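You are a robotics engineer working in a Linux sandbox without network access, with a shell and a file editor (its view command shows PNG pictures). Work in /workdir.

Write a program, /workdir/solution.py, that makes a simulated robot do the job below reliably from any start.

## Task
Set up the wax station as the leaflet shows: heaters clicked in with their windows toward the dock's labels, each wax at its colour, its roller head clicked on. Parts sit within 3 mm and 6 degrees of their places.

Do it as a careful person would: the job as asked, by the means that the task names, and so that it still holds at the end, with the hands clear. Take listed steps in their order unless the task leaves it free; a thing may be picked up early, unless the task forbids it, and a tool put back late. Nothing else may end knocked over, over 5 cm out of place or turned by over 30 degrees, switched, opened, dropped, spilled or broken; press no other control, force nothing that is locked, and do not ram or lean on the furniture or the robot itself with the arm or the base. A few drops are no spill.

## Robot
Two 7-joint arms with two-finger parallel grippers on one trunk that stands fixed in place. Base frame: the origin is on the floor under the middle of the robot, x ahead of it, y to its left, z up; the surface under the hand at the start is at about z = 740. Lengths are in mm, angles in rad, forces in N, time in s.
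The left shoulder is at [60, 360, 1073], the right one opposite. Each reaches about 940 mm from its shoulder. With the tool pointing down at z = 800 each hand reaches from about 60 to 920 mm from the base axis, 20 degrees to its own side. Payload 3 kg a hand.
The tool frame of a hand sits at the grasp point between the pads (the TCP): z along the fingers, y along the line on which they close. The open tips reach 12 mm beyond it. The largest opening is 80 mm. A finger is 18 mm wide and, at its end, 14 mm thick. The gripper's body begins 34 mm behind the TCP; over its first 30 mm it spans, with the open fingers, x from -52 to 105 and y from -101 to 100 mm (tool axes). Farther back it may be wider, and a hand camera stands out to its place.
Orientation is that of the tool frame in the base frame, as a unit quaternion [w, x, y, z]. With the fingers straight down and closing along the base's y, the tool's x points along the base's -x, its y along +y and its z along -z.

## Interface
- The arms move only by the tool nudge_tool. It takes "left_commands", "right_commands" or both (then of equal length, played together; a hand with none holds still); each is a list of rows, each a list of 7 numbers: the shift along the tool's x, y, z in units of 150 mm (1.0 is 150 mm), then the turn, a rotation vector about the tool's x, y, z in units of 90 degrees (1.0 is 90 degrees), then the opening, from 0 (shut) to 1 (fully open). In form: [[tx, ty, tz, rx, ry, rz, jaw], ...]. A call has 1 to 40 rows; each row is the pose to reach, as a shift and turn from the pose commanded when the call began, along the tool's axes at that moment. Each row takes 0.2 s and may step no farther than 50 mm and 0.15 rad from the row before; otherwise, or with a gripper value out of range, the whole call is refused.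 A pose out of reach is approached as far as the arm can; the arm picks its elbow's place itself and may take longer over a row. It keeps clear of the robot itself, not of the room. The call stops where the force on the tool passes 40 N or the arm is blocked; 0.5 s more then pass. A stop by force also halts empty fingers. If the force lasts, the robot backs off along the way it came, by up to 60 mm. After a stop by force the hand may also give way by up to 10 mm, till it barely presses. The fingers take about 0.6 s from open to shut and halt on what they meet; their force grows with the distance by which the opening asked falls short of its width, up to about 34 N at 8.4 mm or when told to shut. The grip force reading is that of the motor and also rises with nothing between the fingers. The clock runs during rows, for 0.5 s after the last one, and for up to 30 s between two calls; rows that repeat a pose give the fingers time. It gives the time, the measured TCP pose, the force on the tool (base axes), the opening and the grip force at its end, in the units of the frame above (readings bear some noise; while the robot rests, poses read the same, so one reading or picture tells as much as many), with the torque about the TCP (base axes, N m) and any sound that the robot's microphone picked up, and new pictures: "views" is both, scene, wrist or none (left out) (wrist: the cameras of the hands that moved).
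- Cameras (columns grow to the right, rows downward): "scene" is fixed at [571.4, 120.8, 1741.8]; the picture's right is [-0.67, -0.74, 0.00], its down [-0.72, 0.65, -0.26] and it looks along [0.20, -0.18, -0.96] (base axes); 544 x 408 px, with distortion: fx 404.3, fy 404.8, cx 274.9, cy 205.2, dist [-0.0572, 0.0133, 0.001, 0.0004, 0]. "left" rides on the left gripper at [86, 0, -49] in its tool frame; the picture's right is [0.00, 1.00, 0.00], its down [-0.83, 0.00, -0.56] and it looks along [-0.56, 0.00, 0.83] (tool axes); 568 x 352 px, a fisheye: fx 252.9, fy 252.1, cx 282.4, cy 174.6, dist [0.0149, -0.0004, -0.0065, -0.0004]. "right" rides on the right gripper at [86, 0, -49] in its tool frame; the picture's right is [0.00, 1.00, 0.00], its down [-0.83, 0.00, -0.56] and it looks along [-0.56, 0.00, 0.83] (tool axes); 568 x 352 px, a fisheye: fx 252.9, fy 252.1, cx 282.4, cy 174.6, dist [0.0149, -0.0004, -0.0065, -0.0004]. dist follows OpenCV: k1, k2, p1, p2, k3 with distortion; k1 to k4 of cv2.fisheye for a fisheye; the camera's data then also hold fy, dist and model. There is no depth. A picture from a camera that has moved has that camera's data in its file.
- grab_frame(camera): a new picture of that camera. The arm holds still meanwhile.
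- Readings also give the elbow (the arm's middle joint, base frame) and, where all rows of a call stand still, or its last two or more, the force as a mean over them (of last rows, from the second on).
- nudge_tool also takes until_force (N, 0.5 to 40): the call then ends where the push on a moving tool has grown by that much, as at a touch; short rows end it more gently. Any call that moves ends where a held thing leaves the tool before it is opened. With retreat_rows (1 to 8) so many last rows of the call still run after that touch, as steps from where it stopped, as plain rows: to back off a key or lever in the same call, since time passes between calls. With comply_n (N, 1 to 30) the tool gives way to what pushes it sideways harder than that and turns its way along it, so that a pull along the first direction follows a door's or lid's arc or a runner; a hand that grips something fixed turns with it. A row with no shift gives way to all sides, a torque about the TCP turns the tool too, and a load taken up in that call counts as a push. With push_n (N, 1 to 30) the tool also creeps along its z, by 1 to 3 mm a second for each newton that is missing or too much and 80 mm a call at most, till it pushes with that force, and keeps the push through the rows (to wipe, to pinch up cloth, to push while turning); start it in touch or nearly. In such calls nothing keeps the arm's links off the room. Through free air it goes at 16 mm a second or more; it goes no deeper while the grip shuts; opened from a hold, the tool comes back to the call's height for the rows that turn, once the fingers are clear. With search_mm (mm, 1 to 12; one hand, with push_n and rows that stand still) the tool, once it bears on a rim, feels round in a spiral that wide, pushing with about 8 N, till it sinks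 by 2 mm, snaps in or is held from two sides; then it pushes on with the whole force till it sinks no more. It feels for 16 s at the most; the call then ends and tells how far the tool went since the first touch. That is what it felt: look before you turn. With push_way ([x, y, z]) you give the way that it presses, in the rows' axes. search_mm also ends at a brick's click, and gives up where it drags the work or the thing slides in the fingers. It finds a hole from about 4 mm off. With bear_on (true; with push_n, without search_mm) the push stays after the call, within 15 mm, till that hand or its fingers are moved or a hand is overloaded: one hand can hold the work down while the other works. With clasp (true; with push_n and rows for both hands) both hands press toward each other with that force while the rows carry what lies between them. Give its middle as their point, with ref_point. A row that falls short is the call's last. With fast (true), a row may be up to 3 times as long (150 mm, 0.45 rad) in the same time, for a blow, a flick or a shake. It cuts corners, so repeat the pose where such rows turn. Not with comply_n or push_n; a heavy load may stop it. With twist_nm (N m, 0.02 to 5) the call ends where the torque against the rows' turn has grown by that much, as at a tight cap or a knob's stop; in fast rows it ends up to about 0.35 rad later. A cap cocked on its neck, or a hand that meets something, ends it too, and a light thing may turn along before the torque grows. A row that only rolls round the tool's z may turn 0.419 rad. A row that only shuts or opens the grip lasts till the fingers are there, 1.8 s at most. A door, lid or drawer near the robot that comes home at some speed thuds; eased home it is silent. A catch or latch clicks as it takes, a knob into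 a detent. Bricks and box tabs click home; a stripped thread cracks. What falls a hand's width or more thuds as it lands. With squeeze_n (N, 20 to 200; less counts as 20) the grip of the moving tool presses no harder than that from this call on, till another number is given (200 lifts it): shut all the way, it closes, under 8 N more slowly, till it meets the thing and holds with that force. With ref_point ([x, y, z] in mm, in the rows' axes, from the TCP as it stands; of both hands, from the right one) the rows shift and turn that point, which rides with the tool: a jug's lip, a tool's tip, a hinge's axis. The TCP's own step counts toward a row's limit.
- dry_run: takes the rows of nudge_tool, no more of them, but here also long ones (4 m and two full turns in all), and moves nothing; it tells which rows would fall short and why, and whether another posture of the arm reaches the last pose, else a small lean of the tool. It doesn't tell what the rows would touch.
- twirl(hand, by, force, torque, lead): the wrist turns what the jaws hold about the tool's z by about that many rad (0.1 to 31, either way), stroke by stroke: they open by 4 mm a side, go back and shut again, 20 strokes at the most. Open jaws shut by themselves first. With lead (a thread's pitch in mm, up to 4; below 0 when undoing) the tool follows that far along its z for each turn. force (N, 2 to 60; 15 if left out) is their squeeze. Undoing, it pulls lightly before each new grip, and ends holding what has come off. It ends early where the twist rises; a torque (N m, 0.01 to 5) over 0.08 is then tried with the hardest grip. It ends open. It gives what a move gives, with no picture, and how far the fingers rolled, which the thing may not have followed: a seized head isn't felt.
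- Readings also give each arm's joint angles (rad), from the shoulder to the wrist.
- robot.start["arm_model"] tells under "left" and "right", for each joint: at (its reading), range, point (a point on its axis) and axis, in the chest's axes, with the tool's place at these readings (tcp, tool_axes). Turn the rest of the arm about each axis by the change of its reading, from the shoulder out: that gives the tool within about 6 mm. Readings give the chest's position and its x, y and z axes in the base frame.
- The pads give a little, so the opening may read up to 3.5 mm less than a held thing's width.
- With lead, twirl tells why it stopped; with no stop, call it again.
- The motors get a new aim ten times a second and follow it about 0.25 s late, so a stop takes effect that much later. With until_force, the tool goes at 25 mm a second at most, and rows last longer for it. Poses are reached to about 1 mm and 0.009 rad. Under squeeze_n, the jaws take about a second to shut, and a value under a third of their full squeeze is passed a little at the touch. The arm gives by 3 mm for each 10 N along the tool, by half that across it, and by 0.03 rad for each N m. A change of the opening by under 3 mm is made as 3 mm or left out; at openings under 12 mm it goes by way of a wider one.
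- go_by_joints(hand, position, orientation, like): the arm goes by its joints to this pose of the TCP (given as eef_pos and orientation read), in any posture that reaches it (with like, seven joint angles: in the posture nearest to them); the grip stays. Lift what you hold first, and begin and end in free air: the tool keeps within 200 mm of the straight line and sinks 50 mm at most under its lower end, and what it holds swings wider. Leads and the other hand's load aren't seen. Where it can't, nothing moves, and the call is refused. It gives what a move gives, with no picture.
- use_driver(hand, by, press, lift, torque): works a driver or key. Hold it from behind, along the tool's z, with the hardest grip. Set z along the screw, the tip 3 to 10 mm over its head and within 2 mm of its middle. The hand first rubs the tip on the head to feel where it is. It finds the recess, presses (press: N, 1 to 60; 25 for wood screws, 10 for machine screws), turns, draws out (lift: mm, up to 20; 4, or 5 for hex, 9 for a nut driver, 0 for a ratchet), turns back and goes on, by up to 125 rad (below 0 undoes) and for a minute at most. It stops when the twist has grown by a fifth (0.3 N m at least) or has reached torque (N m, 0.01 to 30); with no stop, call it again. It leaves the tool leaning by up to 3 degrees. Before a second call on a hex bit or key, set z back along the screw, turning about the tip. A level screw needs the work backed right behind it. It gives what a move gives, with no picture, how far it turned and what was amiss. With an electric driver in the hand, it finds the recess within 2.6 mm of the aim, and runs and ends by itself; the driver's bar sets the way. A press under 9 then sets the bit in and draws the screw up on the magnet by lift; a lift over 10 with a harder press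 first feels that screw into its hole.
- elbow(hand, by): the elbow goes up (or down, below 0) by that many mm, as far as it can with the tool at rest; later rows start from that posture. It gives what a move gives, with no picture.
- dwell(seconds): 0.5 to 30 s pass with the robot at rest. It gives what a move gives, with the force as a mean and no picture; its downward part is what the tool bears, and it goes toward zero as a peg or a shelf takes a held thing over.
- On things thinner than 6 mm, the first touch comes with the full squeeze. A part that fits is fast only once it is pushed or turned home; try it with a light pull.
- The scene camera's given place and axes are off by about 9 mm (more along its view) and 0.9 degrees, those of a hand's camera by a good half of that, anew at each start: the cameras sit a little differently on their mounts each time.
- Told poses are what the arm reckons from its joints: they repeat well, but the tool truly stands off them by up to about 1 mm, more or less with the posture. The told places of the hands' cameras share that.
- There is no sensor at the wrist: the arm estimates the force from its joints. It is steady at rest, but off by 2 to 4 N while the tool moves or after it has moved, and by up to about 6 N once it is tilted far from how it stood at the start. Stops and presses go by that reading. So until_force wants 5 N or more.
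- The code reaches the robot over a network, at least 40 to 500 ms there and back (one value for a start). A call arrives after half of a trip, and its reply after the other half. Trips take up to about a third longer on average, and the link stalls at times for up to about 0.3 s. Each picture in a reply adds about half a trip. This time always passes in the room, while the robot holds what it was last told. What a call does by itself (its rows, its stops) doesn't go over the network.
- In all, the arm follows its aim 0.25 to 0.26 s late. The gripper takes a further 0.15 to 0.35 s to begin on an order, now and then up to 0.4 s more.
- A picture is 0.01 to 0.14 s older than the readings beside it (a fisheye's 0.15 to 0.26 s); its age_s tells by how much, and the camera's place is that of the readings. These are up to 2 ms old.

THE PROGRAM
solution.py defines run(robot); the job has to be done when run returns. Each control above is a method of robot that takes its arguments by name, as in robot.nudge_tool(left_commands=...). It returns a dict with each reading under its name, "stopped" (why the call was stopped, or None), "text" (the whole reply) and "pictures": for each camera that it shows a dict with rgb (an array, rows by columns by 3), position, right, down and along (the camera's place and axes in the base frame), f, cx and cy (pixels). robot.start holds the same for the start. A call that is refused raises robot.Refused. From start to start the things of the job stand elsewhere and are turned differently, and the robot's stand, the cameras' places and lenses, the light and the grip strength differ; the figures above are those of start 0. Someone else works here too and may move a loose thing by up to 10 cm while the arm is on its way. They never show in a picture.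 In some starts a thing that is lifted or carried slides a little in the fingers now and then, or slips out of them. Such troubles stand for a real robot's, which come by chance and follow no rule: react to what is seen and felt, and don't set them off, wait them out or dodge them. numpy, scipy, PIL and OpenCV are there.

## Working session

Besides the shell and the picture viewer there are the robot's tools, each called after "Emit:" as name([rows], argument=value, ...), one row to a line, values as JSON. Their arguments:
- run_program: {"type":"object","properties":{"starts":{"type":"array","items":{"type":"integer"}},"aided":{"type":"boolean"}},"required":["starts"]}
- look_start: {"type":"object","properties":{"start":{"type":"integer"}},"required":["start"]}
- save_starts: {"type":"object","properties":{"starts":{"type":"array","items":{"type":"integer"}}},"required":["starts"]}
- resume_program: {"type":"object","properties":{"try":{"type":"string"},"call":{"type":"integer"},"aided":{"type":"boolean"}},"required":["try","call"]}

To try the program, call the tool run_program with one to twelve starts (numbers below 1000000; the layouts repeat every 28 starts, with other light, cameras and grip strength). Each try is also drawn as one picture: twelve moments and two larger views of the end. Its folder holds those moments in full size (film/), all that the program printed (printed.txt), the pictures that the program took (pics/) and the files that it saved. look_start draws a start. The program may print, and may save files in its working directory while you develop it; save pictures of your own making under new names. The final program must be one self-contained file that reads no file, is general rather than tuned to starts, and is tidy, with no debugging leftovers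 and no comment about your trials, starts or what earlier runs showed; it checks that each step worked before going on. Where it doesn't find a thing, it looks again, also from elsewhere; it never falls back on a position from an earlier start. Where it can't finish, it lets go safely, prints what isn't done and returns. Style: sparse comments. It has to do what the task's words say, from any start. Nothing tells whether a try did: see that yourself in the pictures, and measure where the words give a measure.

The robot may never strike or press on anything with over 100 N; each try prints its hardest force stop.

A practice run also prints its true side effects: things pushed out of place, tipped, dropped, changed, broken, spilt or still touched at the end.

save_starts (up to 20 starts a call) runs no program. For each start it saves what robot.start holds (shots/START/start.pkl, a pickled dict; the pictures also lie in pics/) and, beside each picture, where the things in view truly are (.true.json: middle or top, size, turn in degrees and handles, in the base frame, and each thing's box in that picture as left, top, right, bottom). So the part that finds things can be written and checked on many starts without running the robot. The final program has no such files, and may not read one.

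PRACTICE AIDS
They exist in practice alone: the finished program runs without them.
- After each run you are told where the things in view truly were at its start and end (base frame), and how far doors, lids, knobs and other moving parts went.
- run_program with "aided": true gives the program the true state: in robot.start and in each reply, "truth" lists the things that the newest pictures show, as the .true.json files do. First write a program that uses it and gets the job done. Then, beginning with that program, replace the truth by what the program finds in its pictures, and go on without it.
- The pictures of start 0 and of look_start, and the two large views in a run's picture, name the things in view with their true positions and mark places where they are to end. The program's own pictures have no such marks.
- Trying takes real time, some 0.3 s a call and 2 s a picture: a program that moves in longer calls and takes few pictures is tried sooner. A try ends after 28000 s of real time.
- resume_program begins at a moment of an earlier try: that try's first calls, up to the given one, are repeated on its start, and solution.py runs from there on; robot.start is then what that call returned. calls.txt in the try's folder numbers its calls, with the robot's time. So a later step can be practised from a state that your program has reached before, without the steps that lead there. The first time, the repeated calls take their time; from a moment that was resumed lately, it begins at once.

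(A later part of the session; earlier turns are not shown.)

```bash
cd /workdir; cat dev/src/10_geom.py dev/src/20_vision.py
```

```text
"""Sets up the wax station: heaters, waxes, roller heads, covers and oil, in the leaflet's order.

Poses are 4 x 4 matrices in the base frame, in mm. A part's own frame has its origin in the
middle of its foot, x along its width, z up, and its front toward -y.
"""
import collections
import itertools

import cv2
import numpy as np
from scipy.optimize import least_squares
from scipy.spatial import ConvexHull
from scipy.spatial.transform import Rotation

X, Y, Z = np.eye(3)


# ---------------------------------------------------------------- poses

def pose(rotation=None, at=(0, 0, 0)):
    T = np.eye(4)
    if rotation is not None:
        T[:3, :3] = rotation
    T[:3, 3] = at
    return T


def turn(axis, degrees):
    return Rotation.from_rotvec(np.radians(degrees) * np.asarray(axis, float)).as_matrix()


def inverse(T):
    return pose(T[:3, :3].T, -T[:3, :3].T @ T[:3, 3])


def apply(T, points):
    return np.asarray(points, float) @ T[:3, :3].T + T[:3, 3]


def shifted(T, by):
    return pose(T[:3, :3], T[:3, 3] + by)


def twist(six):
    return pose(Rotation.from_rotvec(six[3:]).as_matrix(), six[:3])


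def untwist(T):
    return np.r_[T[:3, 3], Rotation.from_matrix(T[:3, :3]).as_rotvec()]


def degrees_between(A, B):
    return np.degrees(np.arccos(np.clip((np.trace(A[:3, :3].T @ B[:3, :3]) - 1) / 2, -1, 1)))


def heading(vector):
    return np.degrees(np.arctan2(vector[1], vector[0]))


def wrapped(degrees, period=360.0):
    return (degrees + period / 2) % period - period / 2


def unit(v):
    return v / (np.linalg.norm(v, axis=-1, keepdims=True) + 1e-12)


def box_corners(low, high):
    return np.array(list(itertools.product(*zip(low, high))), float)


def grid(low, high, pitch):
    """Points on the level z = 0."""
    return np.array(list(itertools.product(np.arange(low[0], high[0], pitch),
                                           np.arange(low[1], high[1], pitch), [0.0])))


# ---------------------------------------------------------------- shapes

COLOURS = ["green", "pink", "red", "yellow", "blue", "purple", "white", "clear", "shade"]


def ring(width, depth, radius, at=(0, 0, 0), axes=(X, Y), steps=4):
    """A rounded rectangle, counter-clockwise about axes[0] x axes[1]."""
    points = []
    for k, (sx, sy) in enumerate(((1, 1), (-1, 1), (-1, -1), (1, -1))):
        for a in np.radians(90 * k + np.linspace(0, 90, steps + 1)):
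            u = sx * (width / 2 - radius) + radius * np.cos(a)
            v = sy * (depth / 2 - radius) + radius * np.sin(a)
            points.append(np.asarray(at) + u * axes[0] + v * axes[1])
    return np.array(points)


def loft(*sections, steps=4):
    """Corners of a solid with the sections (height, width, depth, corner radius)."""
    return np.vstack([ring(w, d, r, (0, 0, z), steps=steps) for z, w, d, r in sections])


class Solid:
    """A convex piece of a shape."""

    def __init__(self, corners, colour, weight=1.0):
        hull = ConvexHull(corners)
        self.corners = corners[hull.vertices]
        self.planes = np.unique(hull.equations.round(4), axis=0)
        self.colour, self.weight = colour, weight

    def outside(self, points):
        return (points @ self.planes[:, :3].T + self.planes[:, 3]).max(-1)

    def span(self, eye, points):
        """Where the rays from the eye (0) to the points (1) enter and leave the solid."""
        start = self.planes[:, :3] @ eye + self.planes[:, 3]
        rate = (points - eye) @ self.planes[:, :3].T
        rate[np.abs(rate) < 1e-9] = 1e-9
        t = -start / rate
        return np.where(rate < 0, t, -np.inf).max(1), np.where(rate > 0, t, np.inf).min(1)


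class Mark:
    """An outline on a face of a shape, with the given colour inside it."""

    def __init__(self, points, normal, colour, weight=1.0):
        self.points, self.normal, self.colour, self.weight = points, normal, colour, weight


class Shape:
    def __init__(self, kind, colour, solids, marks=()):
        self.kind, self.colour, self.solids, self.marks = kind, colour, solids, marks
        corners = np.vstack([solid.corners for solid in solids])
        self.low, self.high = corners.min(0), corners.max(0)
        self.size, self.middle = self.high - self.low, (self.high + self.low) / 2
        self.corners = corners[ConvexHull(corners).vertices]
        self.paint = self.painted_points()

    def outside(self, points):
        return np.min([solid.outside(points) for solid in self.solids], axis=0)

    def painted_points(self, count=700):
        """Points all over the surface, with their normals and colours."""
        random = np.random.default_rng(0)
        hulls = [ConvexHull(solid.corners) for solid in self.solids]
        faces = np.vstack([hull.points[hull.simplices] for hull in hulls])
        normals = np.vstack([hull.equations[:, :3] for hull in hulls])
        plain = [solid.colour for solid, hull in zip(self.solids, hulls) for _ in hull.simplices]
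        areas = np.linalg.norm(np.cross(faces[:, 1] - faces[:, 0], faces[:, 2] - faces[:, 0]), axis=1)
        chosen = random.choice(len(faces), count, p=areas / areas.sum())
        points = np.einsum("nk,nki->ni", random.dirichlet((1, 1, 1), count), faces[chosen])
        normals = normals[chosen]
        colours = np.array([COLOURS.index(self.colour_at(p, normal, plain[k]))
                            for p, normal, k in zip(points, normals, chosen)])
        keep = (self.outside(points + normals) > 0.5) & (colours != COLOURS.index("shade"))
        if self.kind == "cover":
            keep &= normals[:, 2] > -0.9
        return points[keep], normals[keep], colours[keep]

    def colour_at(self, point, normal, plain):
        for mark in self.marks:
            low, high = mark.points.min(0) - 1, mark.points.max(0) + 1
            if normal @ mark.normal > 0.9 and np.all((low <= point) & (point <= high)):
                return mark.colour
        return plain


SLOT_X = {"yellow": -105.0, "pink": -30.0, "green": 45.0, "blue": 115.0}
SLOT_Y, SLOT_FLOOR, DOCK_TOP = 4.4, 18.0, 36.0
WAXES = {"yellow": "honey", "pink": "rose", "green": "aloe"}


def dock_shape():
    marks = []
    for colour, x in SLOT_X.items():
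        marks.append(Mark(ring(57.8, 21, 6, (x, -32, DOCK_TOP)), Z, colour))
        size = (35.2, 35.2, 17.6) if colour == "blue" else (61.4, 37.6, 7)
        marks.append(Mark(ring(*size, (x, SLOT_Y, DOCK_TOP), steps=6), Z, "shade"))
    body = loft((0, 299.3, 99.2, 15.5), (34.5, 299.3, 99.2, 15.5), (36, 297, 97, 14))
    return Shape("dock", "purple", [Solid(body, "purple", 0.3)], marks)


def heater_shape():
    body = loft((0, 59.6, 35.8, 5.3), (100, 59.6, 35.8, 5.3))
    mouth = Mark(ring(50.2, 25.3, 3, (0, 0, 100)), Z, "shade")
    window = Mark(ring(11.4, 50.3, 5.7, (0, -18, 63), (X, Z)), -Y, "shade", 0.5)
    return Shape("heater", "white", [Solid(body, "white")], [mouth, window])


def wax_shape(colour):
    body = loft((0, 49.2, 24.2, 2.6), (107.6, 49.2, 24.2, 2.6))
    neck = loft((107.6, 36.6, 13, 2), (116, 36.6, 13, 2))
    labels = [Mark(ring(40.2, 31, 0.5, (0, 12.1 * side, 19.5), (-side * X, Z), 1), side * Y, "white")
              for side in (-1, 1)]
    return Shape("wax", colour, [Solid(body, colour), Solid(neck, colour)], labels)


def head_shape(colour, roller):
    body = loft((0, 46.4, 22.1, 3.5), (12.3, 46.4, 22.1, 3.5), (19.2, min(roller + 6, 45), 12.5, 1))
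    wheel = np.vstack([ring(11, 11, 5.5, (x, 0, 22.3), (Y, Z)) for x in (-roller / 2, roller / 2)])
    return Shape("head", colour, [Solid(body, colour), Solid(wheel, "white")])


def cover_shape():
    body = loft((0, 55.8, 30.6, 4.7), (46, 55.8, 30.6, 4.7), (48, 52, 26.6, 2.7))
    return Shape("cover", "clear", [Solid(body, "clear")])


def bottle_shape():
    bands = ((((0, 32), (2, 34.4), (24, 34.4)), "blue"), (((24, 34.4), (70, 34.4)), "white"),
             (((70, 34.4), (84, 34.4), (94, 19)), "blue"), (((94, 20.6), (112, 20.6)), "white"))
    return Shape("bottle", "blue", [
        Solid(loft(*[(z, d, d, d / 2) for z, d in sections], steps=6), colour)
        for sections, colour in bands])


DOCK, HEATER, COVER, BOTTLE = dock_shape(), heater_shape(), cover_shape(), bottle_shape()
TRAY = Shape("tray", "red", [Solid(loft((0, 92, 82, 8), (24, 100, 90, 10)), "red")])
BOARD = Shape("board", "shade", [Solid(loft((-8, 650, 340, 14), (0, 650, 340, 14)), "shade")])
WAX = {colour: wax_shape(colour) for colour in WAXES}
HEAD = {colour: head_shape(colour, roller)
        for colour, roller in (("yellow", 40.2), ("pink", 24.8), ("green", 14))}

# In the dock's frame: the board under it, and the stretch of the table where things may be.
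BOARD_AT = pose(at=(0, -85, 0))
WORKTOP = np.array([(-470.0, -275.0), (560.0, 120.0)])


# ---------------------------------------------------------------- pictures

MOUNT = pose(np.c_[Y, turn(Y, -34.2) @ -X, turn(Y, -34.2) @ Z], (86, 0, -49))

# For each colour, the mix of R, G and B that rises on entering it.
TINTS = {
    "green": (-0.8, 1.6, -0.8), "pink": (1.3, -1.2, -0.1), "yellow": (0.8, 0.3, -1.1),
    "blue": (-1.2, 0.1, 1.1), "purple": (0.7, -1.7, 1.0), "white": (0.3, 0.3, 0.4),
    "shade": (-0.33, -0.34, -0.33), "clear": (0.6, 0.7, 0.7), "red": (1.3, -0.8, -0.5),
}
# Hue with its spread, then the least and the most saturation.
HUES = {"green": (114, 35, 0.25, 2), "pink": (-9, 22, 0.2, 0.56), "red": (4, 18, 0.5, 2),
        "yellow": (38, 17, 0.38, 2), "blue": (205, 25, 0.24, 2), "purple": (280, 32, 0.1, 0.5)}


class Camera:
    def __init__(self):
        self.error = np.eye(4)


class View:
    def __init__(self, picture, camera, opening):
        self.camera, self.opening = camera, opening
        self.rgb = picture["rgb"].astype(np.float32)
        self.smooth = cv2.GaussianBlur(self.rgb, (0, 0), 0.7)
        axes = np.c_[picture["right"], picture["down"], picture["along"]]
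        self.told = pose(Rotation.from_matrix(axes).as_matrix(), picture["position"])
        self.tool = self.told @ inverse(MOUNT)
        self.focal = np.array([picture["f"], picture["fy"]])
        self.centre = np.array([picture["cx"], picture["cy"]])
        self.dist = np.array(picture["dist"])
        self.grey, self.colours, self.mask = None, None, None
        self.balance(None)

    @property
    def pose(self):
        return self.told @ self.camera.error

    def bend(self, angle):
        return angle * np.polyval(np.r_[self.dist[::-1], 1], angle * angle)

    def project(self, points):
        T = self.pose
        c = (points - T[:3, 3]) @ T[:3, :3]
        r = np.hypot(c[..., 0], c[..., 1]) + 1e-9
        scale = self.bend(np.minimum(np.arctan2(r, c[..., 2]), 1.5)) / r
        return self.centre + self.focal * c[..., :2] * scale[..., None]

    def rays(self, pixels):
        q = (np.asarray(pixels, float) - self.centre) / self.focal
        r = np.linalg.norm(q, axis=-1, keepdims=True) + 1e-9
        angle = r
        for _ in range(4):
            angle = angle - (self.bend(angle) - r)
        return np.concatenate([q / r * np.sin(angle), np.cos(angle)], -1) @ self.pose[:3, :3].T

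    def on_level(self, pixels, z):
        eye, rays = self.pose[:3, 3], self.rays(pixels)
        return eye + rays * ((z - eye[2]) / np.minimum(rays[..., 2:], -1e-3))

    def draw(self, mask, corners, value):
        """Fills the outline of a convex piece, which the lens bends."""
        between = (corners[:, None] + corners[None]).reshape(-1, 3) / 2
        cv2.fillConvexPoly(mask, cv2.convexHull(self.project(between).round().astype(np.int32)), value)

    def balance(self, dock):
        """Masks the hand and reads the colours, with the dark board as their measure."""
        self.mask = np.zeros(self.rgb.shape[:2], np.uint8)
        cv2.circle(self.mask, tuple(self.centre.astype(int).tolist()), 272, 1, -1)
        for corners in hand_outline(self.opening):
            self.draw(self.mask, apply(self.tool, corners), 0)
        self.mask[:3] = self.mask[-3:] = self.mask[:, :3] = self.mask[:, -3:] = 0
        colours = self.smooth[self.mask > 0][::40]
        low, high = 10, 35
        if dock is not None:
            pixels = self.project(apply(dock @ BOARD_AT, grid(BOARD.low + 10, BOARD.high - 10, 10)))
            if self.shows(pixels).sum() > 100:
                colours, low, high = sample(self.smooth, pixels[self.shows(pixels)]), 15, 70
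        colours = colours[np.argsort(colours.sum(1))]
        self.grey = np.median(colours[len(colours) * low // 100:len(colours) * high // 100], 0) + 1
        self.colours = colour_maps(self.smooth / self.grey)
        if dock is not None:
            pixels = np.dstack(np.mgrid[:self.mask.shape[0]:4, :self.mask.shape[1]:4][::-1])
            ground = apply(inverse(dock), self.on_level(pixels, dock[2, 3]))[..., :2]
            beyond = np.any((ground < WORKTOP[0]) | (ground > WORKTOP[1]), -1)
            beyond = cv2.resize(beyond.astype(np.uint8), self.mask.shape[::-1]) > 0
            self.colours[beyond, -3:] = np.minimum(self.colours[beyond, -3:], 0.5)

    def shows(self, pixels):
        return sample(self.mask, pixels, cv2.INTER_NEAREST) > 0


def ramp(value, middle, width):
    return np.clip(0.5 + (value - middle) / width, 0, 1)


def colour_maps(rgb):
    """How much each pixel looks like each of COLOURS, from 0 to 1."""
    hue, saturation, _ = np.moveaxis(cv2.cvtColor(rgb, cv2.COLOR_RGB2HSV), 2, 0)
    light = rgb.mean(2) + 0.01
    warm = (rgb[..., 0] - rgb[..., 2]) / light
    greenish = (rgb[..., 1] - (rgb[..., 0] + rgb[..., 2]) / 2) / light
    maps = [ramp(spread - np.abs(wrapped(hue - middle)), 0, 8) * ramp(saturation, least, 0.06)
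            * ramp(-saturation, -most, 0.06) * ramp(light, 0.45, 0.2)
            for middle, spread, least, most in HUES.values()]
    plain = ramp(0.078 - np.abs(greenish), 0, 0.04)
    white = ramp(light + 6 * np.clip(warm, 0, 0.1), 1.65, 0.3) * ramp(-saturation, -0.27, 0.08)
    around = np.where((plain > 0.5) & (saturation < 0.12), light, 1).astype(np.float32)
    around = cv2.resize(cv2.blur(around, (5, 5)), None, fx=0.25, fy=0.25)
    around = cv2.morphologyEx(around, cv2.MORPH_OPEN, np.ones((25, 25), np.uint8))
    around = cv2.resize(cv2.blur(around, (9, 9)), light.shape[::-1])
    clear = ramp(light / np.maximum(around, 0.95), 1.25, 0.25) * ramp(-np.abs(warm), -0.09, 0.05)
    maps += [white * plain, clear * plain * ramp(-light, -2.3, 0.4), ramp(-light, -1.3, 0.4)]
    return np.dstack(maps).astype(np.float32)


def sample(image, pixels, how=cv2.INTER_LINEAR):
    flat = np.asarray(pixels, np.float32).reshape(-1, 2)
    if not len(flat):
        return np.zeros(pixels.shape[:-1] + image.shape[2:], image.dtype)
    padded = np.resize(flat, (-(-len(flat) // 256), 256, 2))
    values = cv2.remap(image, padded, None, how, borderValue=0)
    return values.reshape((-1,) + image.shape[2:])[:len(flat)].reshape(
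        pixels.shape[:-1] + image.shape[2:])


def hand_outline(opening):
    """What the hand's camera sees of the hand, as convex pieces in the tool frame."""
    pieces = [box_corners((-25, y, -45), (25, y + 20, -32)) for y in range(-100, 100, 20)]
    for side in (-1, 1):
        for low, high in (((-10, 0, -8), (10, 16, 13)), ((-11, 4, -22), (11, 23, -6)),
                          ((-12, 6, -36), (12, 29, -20))):
            pieces.append((box_corners(low, high) + Y * opening / 2) * (1, side, 1))
    return pieces


# ---------------------------------------------------------------- fitting shapes to edges

def along_outline(points, eye, spacing):
    """Evenly spaced points on a closed outline, as seen from the eye, and their tangents."""
    ends = np.roll(points, -1, 0)
    seen = np.linalg.norm(unit(ends - eye) - unit(points - eye), axis=1)
    total = np.r_[0, np.cumsum(seen)]
    stops = np.arange(spacing / 2, total[-1], spacing)
    k = np.searchsorted(total, stops, "right") - 1
    share = ((stops - total[k]) / seen[k])[:, None]
    return points[k] + share * (ends[k] - points[k]), unit(ends[k] - points[k])


def outline(shape, eye, spacing):
    """A shape's visible edges: points, outward normals, tints and weights, in its own frame."""
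    found = []
    for solid in shape.solids:
        inner = solid.corners.mean(0)
        look = unit(inner - eye)
        across = unit(np.cross(look, (0.31, 0.89, 0.33)))
        rays = solid.corners - eye
        flat = rays @ np.c_[across, np.cross(look, across)] / np.maximum(rays @ look, 1)[:, None]
        hull = cv2.convexHull(flat.astype(np.float32), returnPoints=False)[:, 0]
        found.append((solid, inner, *along_outline(solid.corners[hull], eye, spacing)))
    for mark in shape.marks:
        inner = mark.points.mean(0)
        if unit(eye - inner) @ mark.normal > 0.2:
            found.append((mark, inner, *along_outline(mark.points, eye, spacing)))
    edges = []
    for source, inner, points, tangents in found:
        keep = np.ones(len(points), bool)
        for solid in shape.solids:
            if solid is not source:
                enter, leave = solid.span(eye, points)
                merges = isinstance(source, Solid) and solid.colour == source.colour
                keep &= (enter >= leave) | ((enter > 0.99) & (not merges))
        normals = unit(np.cross(tangents, points - eye))
        normals *= np.sign(np.sum(normals * (points - inner), 1))[:, None]
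        rest = np.tile(np.r_[TINTS[source.colour], source.weight], (len(points), 1))
        edges.append(np.c_[points, normals, rest][keep])
    edges = np.vstack(edges)
    return edges[:, :3], edges[:, 3:6], edges[:, 6:9], edges[:, 9]


def hidden(eye, points, things, margin=1.0):
    """Which points the things, each (shape, pose), hide from the eye."""
    covered = np.zeros(len(points), bool)
    for shape, T in things:
        if shape.kind == "cover":
            continue
        back = inverse(T)
        start, rays = apply(back, eye), (points - eye) @ back[:3, :3].T + 1e-9
        a, b = (shape.low - margin - start) / rays, (shape.high + margin - start) / rays
        enter, leave = np.minimum(a, b).max(1), np.maximum(a, b).min(1)
        slack = (2 + 2 * margin) / np.linalg.norm(rays, axis=1)
        covered |= (enter < leave) & (leave > 0) & (enter < 1 - slack)
    return covered


class Edges:
    """Where a picture shows the edges of posed shapes, as offsets along the edges' normals."""

    def __init__(self, view, group, reach, others=()):
        eye = view.pose[:3, 3]
        columns = []
        for k, (shape, T) in enumerate(group):
            points, normals, tints, weights = outline(shape, apply(inverse(T), eye), 0.01)
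            points, normals = apply(T, points), normals @ T[:3, :3].T
            keep = ~hidden(eye, points, [*group[:k], *group[k + 1:], *others])
            columns.append(np.c_[points, normals, tints, weights][keep])
        table = np.vstack(columns)
        pixels = view.project(table[:, :3])
        step = view.project(table[:, :3] + table[:, 3:6]) - pixels
        keep = view.shows(pixels + 2 * unit(step)) & view.shows(pixels - 2 * unit(step))
        table, self.pixels, step = table[keep], pixels[keep], step[keep]
        self.points, self.normals, self.trust = table[:, :3], table[:, 3:6], table[:, 9]
        self.scale, self.way = np.linalg.norm(step, axis=1), unit(step)
        self.offset, self.strength = self.search(view, table[:, 6:9], reach)

    def search(self, view, tints, reach):
        stops = np.arange(-reach - 1.5, reach + 1.51, 0.5)
        lines = self.pixels[:, None] + stops[:, None] * self.way[:, None]
        side = 1.2 * self.way[:, None, ::-1] * (1, -1)
        colours = sum(sample(view.smooth, lines + k * side) for k in (-1, 0, 1)) / 3
        fall = (colours[:, :-4] - colours[:, 4:]) * (90 / view.grey)
        stops = stops[2:-2]
        size = np.linalg.norm(fall, axis=2)
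        strength = np.maximum(np.einsum("nsc,nc->ns", fall, tints), 0) + 0.15 * size
        a, b, c = strength[:, :-2], strength[:, 1:-1], strength[:, 2:]
        stops = stops[1:-1]
        peaks = (b >= a) & (b > c) & view.shows(lines[:, 3:-3])
        merit = np.where(peaks, b * np.exp(-0.7 * (stops / reach) ** 2), 0)
        rows, best = np.arange(len(merit)), merit.argmax(1)
        a, b, c = a[rows, best], b[rows, best], c[rows, best]
        offset = stops[best] + 0.25 * np.clip((a - c) / np.minimum(a - 2 * b + c, -1e-6), -1, 1)
        return offset, np.where(peaks[rows, best], b, 0)

    def firmness(self):
        return self.trust * np.clip((self.strength - 5) / 15, 0, 1)


def fit(group, views, frame, slack, reaches=(10, 6, 4, 3, 2, 2), others=()):
    """Moves a rigid group of (shape, pose) onto the edges in the views.

    slack tells how far it may shift (mm) along and turn (degrees) about the axes of frame.
    Gives the motion, the share of its edges that were found and the motion's information matrix.
    """
    prior = np.diag(np.r_[slack[:3], np.radians(slack[3:])] ** -2.0)
    change, motion, information, support = np.zeros(6), np.eye(4), prior, 0.0
    for reach in reaches:
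        moved = [(shape, motion @ T) for shape, T in group]
        seen = [Edges(view, moved, reach, others) for view in views]
        points, normals, scale, offset, firm, trust = (np.concatenate(column) for column in zip(*[
            (e.points, e.normals, e.scale, e.offset, e.firmness(), e.trust) for e in seen]))
        if len(points) < 8:
            return motion, 0.0, prior
        origin = apply(motion, frame[:3, 3])
        J = np.c_[normals @ frame[:3, :3], np.cross(points - origin, normals) @ frame[:3, :3]]
        J *= scale[:, None]
        step = np.zeros(6)
        for width in reach * np.array([0.8, 0.5, 0.35, 0.25]):
            weight = firm / (1 + ((offset - J @ step) / width) ** 2) ** 2 / (0.5 + width) ** 2
            information = J.T @ (J * weight[:, None]) + prior
            step = np.linalg.solve(information, J.T @ (weight * offset) - prior @ change)
        change = change + step
        motion = frame @ twist(change) @ inverse(frame)
        support = np.sum(firm * np.exp(-((offset - J @ step) / 1.2) ** 2)) / np.sum(trust)
    return motion, support, information


def calibrate(views, dock):
    """Finds the dock's pose and the hand cameras' mounting errors from many views of the dock."""
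    cameras = list(dict.fromkeys(view.camera for view in views))
    wobble = np.diag(np.r_[[0.4] * 3, [0.0012] * 3] ** 2)
    for reaches in ((18, 12, 8, 5, 3), (5, 3, 2, 2)):
        sights = []
        for view in views:
            frame = shifted(dock, Z * DOCK_TOP)
            motion, support, information = fit([(DOCK, dock)], [view], frame,
                                               (15, 15, 15, 2, 2, 4), reaches)
            if support > 0.4:
                root = np.linalg.inv(np.linalg.cholesky(np.linalg.inv(information) + wobble))
                sights.append((view, inverse(view.pose) @ motion @ frame, root))

        def misses(x):
            top = shifted(dock, Z * DOCK_TOP) @ twist(x[:6])
            errors = x[6:].reshape(-1, 6)
            rows = [x[:6] / (50, 50, 10, 0.001, 0.001, 0.1),
                    (errors / (5, 5, 5, 0.008, 0.008, 0.008)).ravel()]
            for view, seen, root in sights:
                error = twist(errors[cameras.index(view.camera)])
                rows.append(root @ untwist(inverse(top) @ view.told @ error @ seen))
            return np.concatenate(rows)

        x = np.zeros(6 + 6 * len(cameras))
        x = least_squares(misses, x, loss="soft_l1", f_scale=2.0, x_scale="jac").x
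        top = shifted(dock, Z * DOCK_TOP) @ twist(x[:6])
        dock = pose(turn(Z, heading(top[:3, 0])), top[:3, 3] - Z * DOCK_TOP)
        for camera, error in zip(cameras, x[6:].reshape(-1, 6)):
            camera.error = twist(error)
    return dock, [view for view, _, _ in sights]
```

```bash
cd /workdir; cat dev/src/30_find.py
```

```text
# ---------------------------------------------------------------- finding shapes by their colours

UPRIGHT = [np.eye(3)]
ON_FACE, ON_BACK, ON_SIDE, ON_TOP = turn(X, 90), turn(X, -90), turn(Y, 90), turn(X, 180)
TOPPLED = {"heater": [ON_FACE, ON_BACK, ON_SIDE], "wax": [ON_FACE, ON_SIDE], "bottle": [ON_FACE],
           "head": [ON_FACE, turn(X, 118), ON_SIDE], "cover": [ON_FACE, ON_SIDE, ON_TOP]}


def free_masks(views, things):
    """For each view, the pixels that neither the hand nor the known things fill."""
    masks = [view.mask.copy() for view in views]
    for view, mask in zip(views, masks):
        for shape, T in things:
            view.draw(mask, apply(T, box_corners(shape.low - 1, shape.high + 1)), 0)
    return masks


def pixel_indices(view, points):
    pixels = np.clip(view.project(points).round(), 0, np.array(view.mask.shape[::-1]) - 1)
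    return pixels[..., 1].astype(int), pixels[..., 0].astype(int)


def agreement(shape, poses, views, masks, count=None):
    """For each pose, the area whose colours bear the shape out, less the rest; and both together."""
    points, normals, colours = (column[:count] for column in shape.paint)
    points = points @ poses[:, :3, :3].transpose(0, 2, 1) + poses[:, None, :3, 3]
    normals = normals @ poses[:, :3, :3].transpose(0, 2, 1)
    if shape.kind == "cover":  # only its level faces catch the light
        normals = Z * (np.abs(normals[..., 2:]) > 0.7)
    score, area = np.zeros((2, len(poses)))
    for view, mask in zip(views, masks):
        toward = view.pose[:3, 3] - points.mean(1)
        weights = np.einsum("npi,ni->np", normals, toward / np.sum(toward ** 2, 1)[:, None])
        n, p = np.nonzero(weights > 0)
        rows, columns = pixel_indices(view, points[n, p])
        weights = weights[n, p] * mask[rows, columns] * 300 / len(colours)
        score += np.bincount(n, weights * (2 * view.colours[rows, columns, colours[p]] - 1), len(poses))
        area += np.bincount(n, weights, len(poses))
    return score, area


def likely_spots(shape, height, spots, views, masks, count):
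    """The spots over which the views agree on the shape's colour."""
    levels = [0.98] if shape.kind == "cover" else [0.2, 0.5, 0.8, 0.95]
    points = spots[:, None] + np.outer(levels, Z * height)
    own, white = COLOURS.index(shape.colour), COLOURS.index("white")
    share = 0.5 if white in shape.paint[2] else 0.0
    total, seen = np.zeros((2, len(spots)))
    for view, mask in zip(views, masks):
        rows, columns = pixel_indices(view, points)
        like = np.maximum(view.colours[rows, columns, own], share * view.colours[rows, columns, white])
        total += np.mean(mask[rows, columns] * like, 1)
        seen += np.mean(mask[rows, columns], 1)
    merit = total / (seen + 0.5)
    best = np.argsort(-merit)[:count]
    return spots[best[merit[best] > 0.25]]


def resting(shape, rotation, spot):
    """The pose of a shape that is turned so and rests with its middle over the spot."""
    height = np.max((shape.middle - shape.corners) @ rotation[2])
    return pose(rotation, spot + Z * height - rotation @ shape.middle)


def guesses(shape, postures, spots, views, masks, count):
    """The poses, all unlike each other, that explain the most of the colours."""
    poses = []
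    for posture in postures:
        height = np.ptp(shape.corners @ posture[2])
        period = 180 if abs(posture[2, 2]) > 0.9 and shape.kind != "dock" else 360
        turned = [resting(shape, turn(Z, yaw) @ posture, 0) for yaw in range(0, period, 12)]
        poses += [shifted(T, spot) for spot in likely_spots(shape, height, spots, views, masks, 160)
                  for T in turned]
    if not poses:
        return []
    poses = np.array(poses)
    poses = poses[np.argsort(-agreement(shape, poses, views, masks, 90)[0])[:500]]
    scores = agreement(shape, poses, views, masks, 400)[0]
    found = []
    for k in np.argsort(-scores):
        if len(found) == count or scores[k] < max(0.4 * scores.max(), 0):
            break
        if all(np.linalg.norm(apply(poses[k], shape.middle) - apply(T, shape.middle)) > 14
               or degrees_between(poses[k], T) > 30 for T in found):
            found.append(poses[k])
    return found


def nearest_views(shape, T, views, others, count):
    """The views that show the most of a shape."""
    points = apply(T, shape.paint[0][:60])
    merits = [np.mean(view.shows(view.project(points)) & ~hidden(view.pose[:3, 3], points, others))
              / np.linalg.norm(view.pose[:3, 3] - T[:3, 3]) for view in views]
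    return [views[k] for k in np.argsort(merits)[::-1][:count] if merits[k] > 0]


def window_evidence(T, views, others):
    """Above zero where the views show a heater's window on the side where the pose has it."""
    evidence = 0.0
    for view, side in itertools.product(views, (-1, 1)):
        points = apply(T, [(x, 18 * side, z) for z in range(46, 82, 5) for x in (0, -11, 11)])
        eye, pixels = view.pose[:3, 3], view.project(points)
        toward = eye - points.mean(0)
        weight = side * T[:3, 1] @ unit(toward) - 0.15
        seen = (view.shows(pixels) & ~hidden(eye, points, others)).reshape(-1, 3).all(1)
        if weight > 0 and seen.any():
            light = sample(view.smooth, pixels).mean(1).reshape(-1, 3)[seen] + 1
            darker = np.clip(1 - light[:, 0] / light[:, 1:].min(1), 0, 0.3)
            evidence -= side * weight * np.sum(darker - 0.12) * 300 / np.linalg.norm(toward)
    return evidence


def is_upright(T):
    return T[2, 2] > 0.99


class Part:
    def __init__(self, shape, name):
        self.shape, self.name = shape, name
        self.pose, self.found, self.seated = None, False, False
        self.searches, self.window = 0, 0.0


class Scene:
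    """What is known of the things on the table."""

    def __init__(self, dock):
        self.dock = dock
        self.parts = [Part(TRAY, "scrap tray"),
                      *(Part(WAX[colour], f"{wax} wax") for colour, wax in WAXES.items()),
                      Part(BOTTLE, "oil bottle"), *(Part(HEATER, "heater") for _ in WAXES),
                      *(Part(HEAD[colour], f"{colour} roller head") for colour in WAXES),
                      *(Part(COVER, "cover") for _ in WAXES)]

    def known(self, but=None):
        return [part for part in self.parts if part.found and part is not but]

    def things(self, but=None):
        return [(DOCK, self.dock)] + [(part.shape, part.pose) for part in self.known(but)]

    def floor(self):
        return [(BOARD.low, BOARD.high, self.dock @ BOARD_AT),
                ((-900, -700, -60), (900, 500, BOARD.low[2]), self.dock)]

    def backdrop(self):
        """The room behind the dock, where the leaflet stands."""
        return [((-450, WORKTOP[1, 1], 0), (450, 400, 300), self.dock)]

    def ground(self, points):
        """The height of the board or the table under the points."""
        local = apply(inverse(self.dock @ BOARD_AT), points)[..., :2]
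        on_board = np.all(np.abs(local) < BOARD.high[:2], -1)
        return self.dock[2, 3] - BOARD.size[2] * ~on_board

    def spots(self, pitch):
        spots = apply(self.dock, grid(*WORKTOP, pitch))
        spots[:, 2] = self.ground(spots)
        return spots

    def refine(self, shape, T, views, others, slack=8.0):
        """Fits a resting shape to the views. Gives its pose and how well they bear it out."""
        views = nearest_views(shape, T, views, others, 5)
        if not views:
            return T, 0.0
        sag = (0.5, 0.3, 0.3) if is_upright(T) else (3, 4, 4)
        for reaches in ((9, 6, 4), (3, 2, 2)):
            frame = pose(at=apply(T, shape.middle))
            motion, support, _ = fit([(shape, T)], views, frame, (slack, slack, *sag, 2 * slack),
                                     reaches, others)
            T = motion @ T
            if is_upright(T):
                middle = apply(T, shape.middle)
                T = pose(turn(Z, heading(T[:3, 0])), (*middle[:2], self.ground(middle)))
        score, area = agreement(shape, T[None], views, free_masks(views, others))
        return T, support * np.clip(0.5 + 0.5 * score[0] / (area[0] + 0.01), 0, 1)

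    def search(self, shape, views, others):
        """The pose of a shape anywhere among the others, and how sure it is."""
        masks, spots = free_masks(views, others), self.spots(5)
        for other, T in others:
            spots = spots[other.outside(apply(inverse(T), spots + Z * 12)) > 5]
        best = None, 0.0
        for postures, odds in ((UPRIGHT, 1.0), (TOPPLED.get(shape.kind, []), 0.85)):
            for guess in guesses(shape, postures, spots, views, masks, 4):
                T, sureness = self.refine(shape, guess, views, others)
                if sureness * odds > best[1]:
                    best = T, sureness * odds
            if best[1] > 0.55:
                break
        T, sureness = best
        if T is not None and shape.kind == "heater" and window_evidence(T, views, others) < 0:
            T = T @ pose(turn(Z, 180))
        return T, sureness


def rough_dock(views):
    spots = grid((450, -500), (1100, 500), 8) + Z * 748
    found = guesses(DOCK, UPRIGHT, spots, views, free_masks(views, []), 2)
    fits = [(fit([(DOCK, T)], views, T, (20, 20, 5, 1, 1, 10), (20, 14, 10, 6, 4, 3)), T) for T in found]
    fits = [(support, motion @ T) for (motion, support, _), T in fits if support > 0.4]
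    return max(fits, key=lambda found: found[0])[1] if fits else None
```

```bash
cd /workdir; cat dev/src/40_arm.py dev/src/50_plan.py
```

```text
# ---------------------------------------------------------------- arms

DOWN = np.diag([-1.0, 1.0, -1.0])
OPEN = 80.0


class Setback(Exception):
    """A step didn't go as it should."""


def attitude(azimuth, tilt, spin):
    """Tool axes with the fingers tilted from straight down toward the azimuth."""
    return turn(Z, azimuth) @ turn(Y, -tilt) @ turn(Z, spin - azimuth) @ DOWN


def spin_of(T):
    return heading((T[..., 1, 1] - T[..., 0, 0], -T[..., 0, 1] - T[..., 1, 0]))


def at_height(T, z):
    return shifted(T, Z * (z - T[2, 3]))


class Arm:
    def __init__(self, robot, name):
        self.robot, self.name, self.camera = robot, name, Camera()
        self.side = 1 if name == "left" else -1
        self.shoulder = np.array([60.0, 360.0 * self.side, 1073.0])
        self.rest = pose(attitude(0, 0, -120 * self.side), (450, 440 * self.side, 1080))
        self.snapped = False
        self.take(robot.start)
        self.jaw = min(self.opening, OPEN)

    def take(self, reply):
        w, x, y, z = reply[self.name + "_orientation"]
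        self.tool = pose(Rotation.from_quat([x, y, z, w]).as_matrix(), reply[self.name + "_eef_pos"])
        self.opening = reply[self.name + "_opening"]
        self.force = np.array(reply[self.name + "_contact_force"])
        self.snapped |= any(sound in str(reply.get("heard")) for sound in ("snap", "click"))
        self.stopped = reply.get("stopped")

    def coordinates(self, T):
        """Position, swing of the fingers from straight down, and spin within the wrist's range."""
        swing = unit(np.cross(-Z, T[:3, 2])) * np.arccos(np.clip(-T[2, 2], -1, 1))
        middle = heading(T[:3, 3] - 207 * T[:3, 2] - self.shoulder) - 45 * self.side
        return np.r_[T[:3, 3], swing, np.radians(middle + wrapped(spin_of(T) - middle))]

    def between(self, start, end, step, angle=0.13):
        a, b = self.coordinates(start), self.coordinates(end)
        d = b - a
        count = int(max(np.linalg.norm(d[:3]) / step, np.linalg.norm(d[3:]) / angle)) + 1
        c = a + d * np.linspace(0, 1, count + 1)[1:, None]
        axes = Rotation.from_rotvec(c[:, 3:6]) * Rotation.from_rotvec(c[:, 6:] * Z)
        return [pose(R @ DOWN, at) for R, at in zip(axes.as_matrix(), c[:, :3])]

    def path(self, stops, step, angle=0.13):
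        return [T for a, b in zip([self.tool, *stops], stops) for T in self.between(a, b, step, angle)]

    def rows(self, path):
        rows = [untwist(inverse(self.tool) @ T) / np.repeat((150, np.pi / 2), 3) for T in path]
        return [[*row.tolist(), float(self.jaw / OPEN)] for row in rows]

    def reaches(self, stops):
        for step in range(100, 1000, 100):
            path = self.path(stops, step, step / 200)
            if len(path) <= 40:
                break
        try:
            reply = self.robot.dry_run(**{self.name + "_commands": self.rows(path)})
        except self.robot.Refused:
            return False
        return "every row is in reach" in reply

    def send(self, path, **options):
        rows = {self.name + "_commands": self.rows(path)}
        reply = self.robot.nudge_tool(**rows, views="none", **options)
        self.take(reply)
        log('   ',self.name[0],len(path),options,'jaw %.0f'%self.jaw,'->',self.tool[:3,3],'off',self.tool[:3,3]-path[-1][:3,3],'%.1f'%self.off(path[-1])[1],'F',self.force,'op',self.opening,reply['clock'],self.stopped or '',reply.get('heard') or '',level=1)  #DBG

    def move(self, *stops, step=40, **options):
        """Goes through the stops. Tells whether nothing ended the move early."""
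        stops = list(stops)
        while stops:
            path = []
            while stops:
                leg = self.between(path[-1] if path else self.tool, stops[0], step)
                for T in leg:
                    if len(path) == 40 or degrees_between(self.tool, T) > 150:
                        break
                    path.append(T)
                else:
                    stops.pop(0)
                    continue
                break
            self.send(path, **options)
            if self.stopped:
                return False
        return True

    def off(self, T):
        return np.linalg.norm(T[:3, 3] - self.tool[:3, 3]), degrees_between(T, self.tool)

    def go(self, *stops, within=3.0, step=40):
        """Moves through free air and makes sure of arriving."""
        goal = stops[-1]
        for _ in range(4):
            if not self.move(*stops, step=step):
                raise Setback(f"the {self.name} arm was stopped: {self.stopped}")
            far, turned = self.off(goal)
            if far < within and turned < max(within / 2, 0.45):
                return
            stops = [goal]
        if far > 6 or turned > 4:
            raise Setback(f"the {self.name} arm fell short by {far:.0f} mm")

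    def set_jaw(self, opening, **options):
        self.jaw = min(opening, OPEN)
        self.send([self.tool] * 3, **options)

    def lower(self, T, force=8):
        """Goes down to a pose gently. Tells whether it got there without touching anything."""
        return self.move(T, step=5, until_force=force)

    def push(self, force, **options):
        self.send([self.tool] * 8, push_n=force, push_way=(-self.tool[2, :3]).tolist(), **options)

    def rise(self, by):
        self.go(shifted(self.tool, Z * by), step=20)

    def look(self):
        picture = self.robot.grab_frame(camera=self.name)["pictures"][self.name]
        return View(picture, self.camera, self.opening)


# ---------------------------------------------------------------- room for the hand

# The hand behind its fingers, in the tool frame: palm, body, plug, camera, bracket and flange.
HAND = [((-22, -102, -45), (22, 102, -34)), ((-32, -102, -100), (32, 102, -45)),
        ((-52, -15, -84), (-31, 15, -45)), ((72, -13, -85), (105, 13, -48)),
        ((28, -13, -95), (78, 13, -70)), ((-55, -55, -265), (55, 55, -100))]
WRIST = np.array([((-80.0, -80.0, -62.0), (80.0, 80.0, 62.0))])
FINGER = [((-9, 0, -5), (9, 14, 12)), ((-9, 0, -13), (9, 18, -5)), ((-10, 3, -34), (10, 27, -13))]


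def hand_boxes(opening):
    fingers = np.array(FINGER, float) + Y * opening / 2
    return np.concatenate([HAND, fingers, np.sort(fingers * (1, -1, 1), axis=1)])


class Obstacles:
    """Boxes, each (low corner, high corner, pose)."""

    def __init__(self, boxes):
        self.middles = np.array([apply(T, np.add(low, high) / 2) for low, high, T in boxes])
        self.halves = np.array([np.subtract(high, low) / 2 for low, high, T in boxes])
        self.axes = np.array([T[:3, :3] for _, _, T in boxes])

    def clearance(self, boxes, poses, enough=15.0):
        """For each pose, the least gap between the boxes (in its frame) and these obstacles."""
        halves, turns = (boxes[:, 1] - boxes[:, 0]) / 2, poses[:, :3, :3]
        middles = boxes.mean(1) @ turns.transpose(0, 2, 1) + poses[:, None, :3, 3]
        spread = halves @ np.abs(turns).transpose(0, 2, 1)
        least = np.full(len(poses), enough)
        for middle, half, axes in zip(self.middles, self.halves, self.axes):
            near = np.abs(middles - middle) < spread + np.abs(axes) @ half + enough
            n, k = np.nonzero(near.all(2))
            own = turns[n].transpose(0, 2, 1)
            crossed = np.cross(own[:, :, None], axes.T).reshape(-1, 9, 3)
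            crossed[np.linalg.norm(crossed, axis=2) < 1e-3] = Z
            ways = np.concatenate([own, np.broadcast_to(axes.T, own.shape), unit(crossed)], 1)
            gaps = (np.abs(ways @ (middles[n, k] - middle)[..., None])
                    - np.abs(ways @ turns[n]) @ halves[k, :, None] - np.abs(ways @ axes) @ half[:, None])
            np.minimum.at(least, n, gaps[..., 0].max(1))
        return least


def boxes_of(things):
    return [(shape.low, shape.high, T) for shape, T in things]


def wrists(arm, tools):
    """Where the wrist joint is for each tool pose, taken to lie on the shoulder's side."""
    fingers = tools[:, :3, 2]
    flange = tools[:, :3, 3] - 207 * fingers
    back = arm.shoulder - flange
    return flange + 88 * unit(back - fingers * np.sum(back * fingers, 1)[:, None])


def awkwardness(arm, tools):
    """A cost for each tool pose, infinite where it is out of the arm's reach."""
    fingers = tools[:, :3, 2]
    tilt = np.degrees(np.arccos(np.clip(-fingers[:, 2], -1, 1)))
    wrist = wrists(arm, tools) - arm.shoulder
    roll = np.abs(wrapped(spin_of(tools) - heading(wrist.T) + 45 * arm.side))
    inward = -np.sum(fingers[:, :2] * unit(wrist[:, :2]), 1)
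    length = np.linalg.norm(wrist, axis=1)
    cost = (np.maximum(length - 680, 0) / 10 + np.maximum(tilt - 45, 0) / 6
            + np.maximum(roll - 145, 0) / 5 + 3 * np.maximum(inward, 0))
    return np.where((length < 713) & (length > 300) & (tilt < 71) & (roll < 160), cost, np.inf)


# ---------------------------------------------------------------- choosing grasps

def hold(quarter, tilt, height):
    """A tool pose in a part's frame. Quarter 0 closes along its width, the camera at its back."""
    return pose(turn(Z, 90 * quarter) @ turn(X, tilt) @ np.c_[Y, X, -Z], Z * height)


def width_in(shape, grasp):
    """How wide the shape is between the pads."""
    lowest = grasp[2, 3] - 13
    return max(np.ptp(solid.corners @ grasp[:3, 1]) for solid in shape.solids
               if solid.corners[:, 2].max() > lowest)


def look_alikes(shape):
    return [pose(turn(Z, yaw)) for yaw in range(0, 360, {"heater": 360, "bottle": 15}.get(shape.kind, 180))]


GRIP_HEIGHTS = {"heater": [101.0], "wax": [104.0], "head": [17.5], "cover": [47.0],
                "bottle": [80.0, 110.0]}

Move = collections.namedtuple("Move", "cost arm start grasp end seats")


class Planner:
    """Finds ways to bring one part to its seat, or to a free spot from which it can get there."""

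    def __init__(self, scene, arms, part, ignored=None):
        self.scene, self.arms, self.shape, self.start = scene, arms, part.shape, part.pose
        others = [p for p in scene.known(part) if p is not ignored]
        self.things = Obstacles(boxes_of([(DOCK, scene.dock)] + [(p.shape, p.pose) for p in others])
                                + scene.backdrop())
        self.at_seat = Obstacles(boxes_of([(p.shape, p.pose) for p in others
                                           if not p.seated or part.shape is BOTTLE]) + scene.backdrop())
        self.floor = Obstacles(scene.floor())

    def seatings(self, seat):
        """The grasps with which an arm can seat the part."""
        ends = np.array([seat @ alike for alike in look_alikes(self.shape)])
        raised = np.array([shifted(end, Z * 110) for end in ends])
        heights = GRIP_HEIGHTS[self.shape.kind]
        for arm, tilt, height in itertools.product(self.arms, range(30, 60, 5), heights):
            grasp = hold(0, tilt, height)
            costs = self.costs(arm, ends, grasp, self.at_seat, 6) + awkwardness(arm, raised @ grasp)
            if np.isfinite(costs.min()) and self.fits(grasp):
                cost = costs.min() + abs(tilt - 40) / 10 + 2 * heights.index(height)
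                yield cost, arm, grasp, ends[costs.argmin()]

    def fits(self, grasp):
        own = Obstacles([(s.corners.min(0), s.corners.max(0), np.eye(4)) for s in self.shape.solids])
        return width_in(self.shape, grasp) < OPEN - 10 and own.clearance(
            np.array(HAND, float), grasp[None])[0] > 2

    def costs(self, arm, poses, grasp, things=None, gape=12):
        """The cost of having the hand on the part at each of its poses."""
        tools = poses @ grasp
        costs = awkwardness(arm, tools)
        boxes = hand_boxes(width_in(self.shape, grasp) + gape)
        for obstacles, least, weight in ((self.floor, 1.5, 0.0), (things or self.things, 2.5, 0.3)):
            open_ = np.flatnonzero(np.isfinite(costs))
            joints = np.tile(np.eye(4), (len(open_), 1, 1))
            joints[:, :3, 3] = wrists(arm, tools[open_])
            gaps = np.minimum(obstacles.clearance(boxes, tools[open_]), obstacles.clearance(WRIST, joints))
            costs[open_] += np.where(gaps > least, weight * (15 - gaps), np.inf)
        return costs

    def direct(self, seat):
        starts = np.array([self.start @ alike for alike in look_alikes(self.shape)])
        moves = [Move(cost + more, arm, start, grasp, end, True)
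                 for cost, arm, grasp, end in self.seatings(seat)
                 for more, start in zip(self.costs(arm, starts, grasp), starts)]
        return sorted((m for m in moves if np.isfinite(m.cost)), key=lambda m: m.cost)

    def free_spots(self, postures, yaws):
        """Poses in which the part could be put down on the board."""
        board = self.scene.dock @ BOARD_AT
        poses = np.array([resting(self.shape, turn(Z, heading(board[:3, 0]) + yaw) @ posture, spot)
                          for spot in apply(board, grid(BOARD.low + 35, BOARD.high - 35, 22))
                          for posture in postures for yaw in yaws])
        gaps = self.things.clearance(np.array([(self.shape.low, self.shape.high)]), poses, 30.0)
        return poses[gaps > 12], (30 - gaps[gaps > 12]) / 10

    def picks(self):
        """All the ways to take the part as it is, the easiest first."""
        top, ways = self.shape.high[2], []
        heights = [top - 30, top - 15] if top > 60 else [top - 10, top - 2] if top > 40 else [17.5]
        starts = np.array([self.start @ alike for alike in look_alikes(self.shape)][::2])
        ground = apply(self.start, self.shape.corners)[:, 2].min()
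        for start, quarter, tilt, height in itertools.product(starts, range(4), range(-175, 180, 10), heights):
            tool = start @ hold(quarter, tilt, height)
            if tool[2, 2] < -0.4 and abs(tool[2, 1]) < 0.15:
                grasp = inverse(start) @ at_height(tool, max(tool[2, 3], ground + 17.5))
                if self.fits(grasp):
                    extra = heights.index(height) / 2 + (tool[2, 0] < 0)
                    ways += [(self.costs(arm, start[None], grasp)[0] + extra, arm, start, grasp)
                             for arm in self.arms]
        return sorted((way for way in ways if np.isfinite(way[0])), key=lambda way: way[0])

    def toward(self, ends, costs):
        """Moves to the cheapest of the given poses, for each way to take the part."""
        best = np.argsort(costs)[:min(np.isfinite(costs).sum(), 500)]
        alikes = look_alikes(self.shape)
        alikes = alikes[::len(alikes) // 4 or 1]
        ends = np.concatenate([ends[best] @ alike for alike in alikes])
        costs, moves = np.tile(costs[best], len(alikes)), []
        for cost, arm, start, grasp in self.picks() if len(ends) else []:
            total = costs + self.costs(arm, ends, grasp)
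            total += np.linalg.norm(ends[:, :3, 3] - start[:3, 3], axis=1) / 200
            if np.isfinite(total.min()):
                moves.append(Move(cost + total.min(), arm, start, grasp, ends[total.argmin()], False))
            if len(moves) == 16:
                break
        return sorted(moves, key=lambda m: m.cost)

    def by_spot(self, seat):
        ends, costs = self.free_spots(UPRIGHT, range(-60, 61, 20))
        onward = [cost + self.costs(arm, ends, grasp) for cost, arm, grasp, _ in self.seatings(seat)]
        return self.toward(ends, costs + np.min(onward, axis=0)) if onward else []

    def aside(self, point):
        """Moves that only take the part well away from a point."""
        ends, costs = self.free_spots(UPRIGHT, range(-40, 41, 40))
        far = np.linalg.norm(ends[:, :2, 3] - point[:2], axis=1) > 190
        return self.toward(ends[far], costs[far])
```

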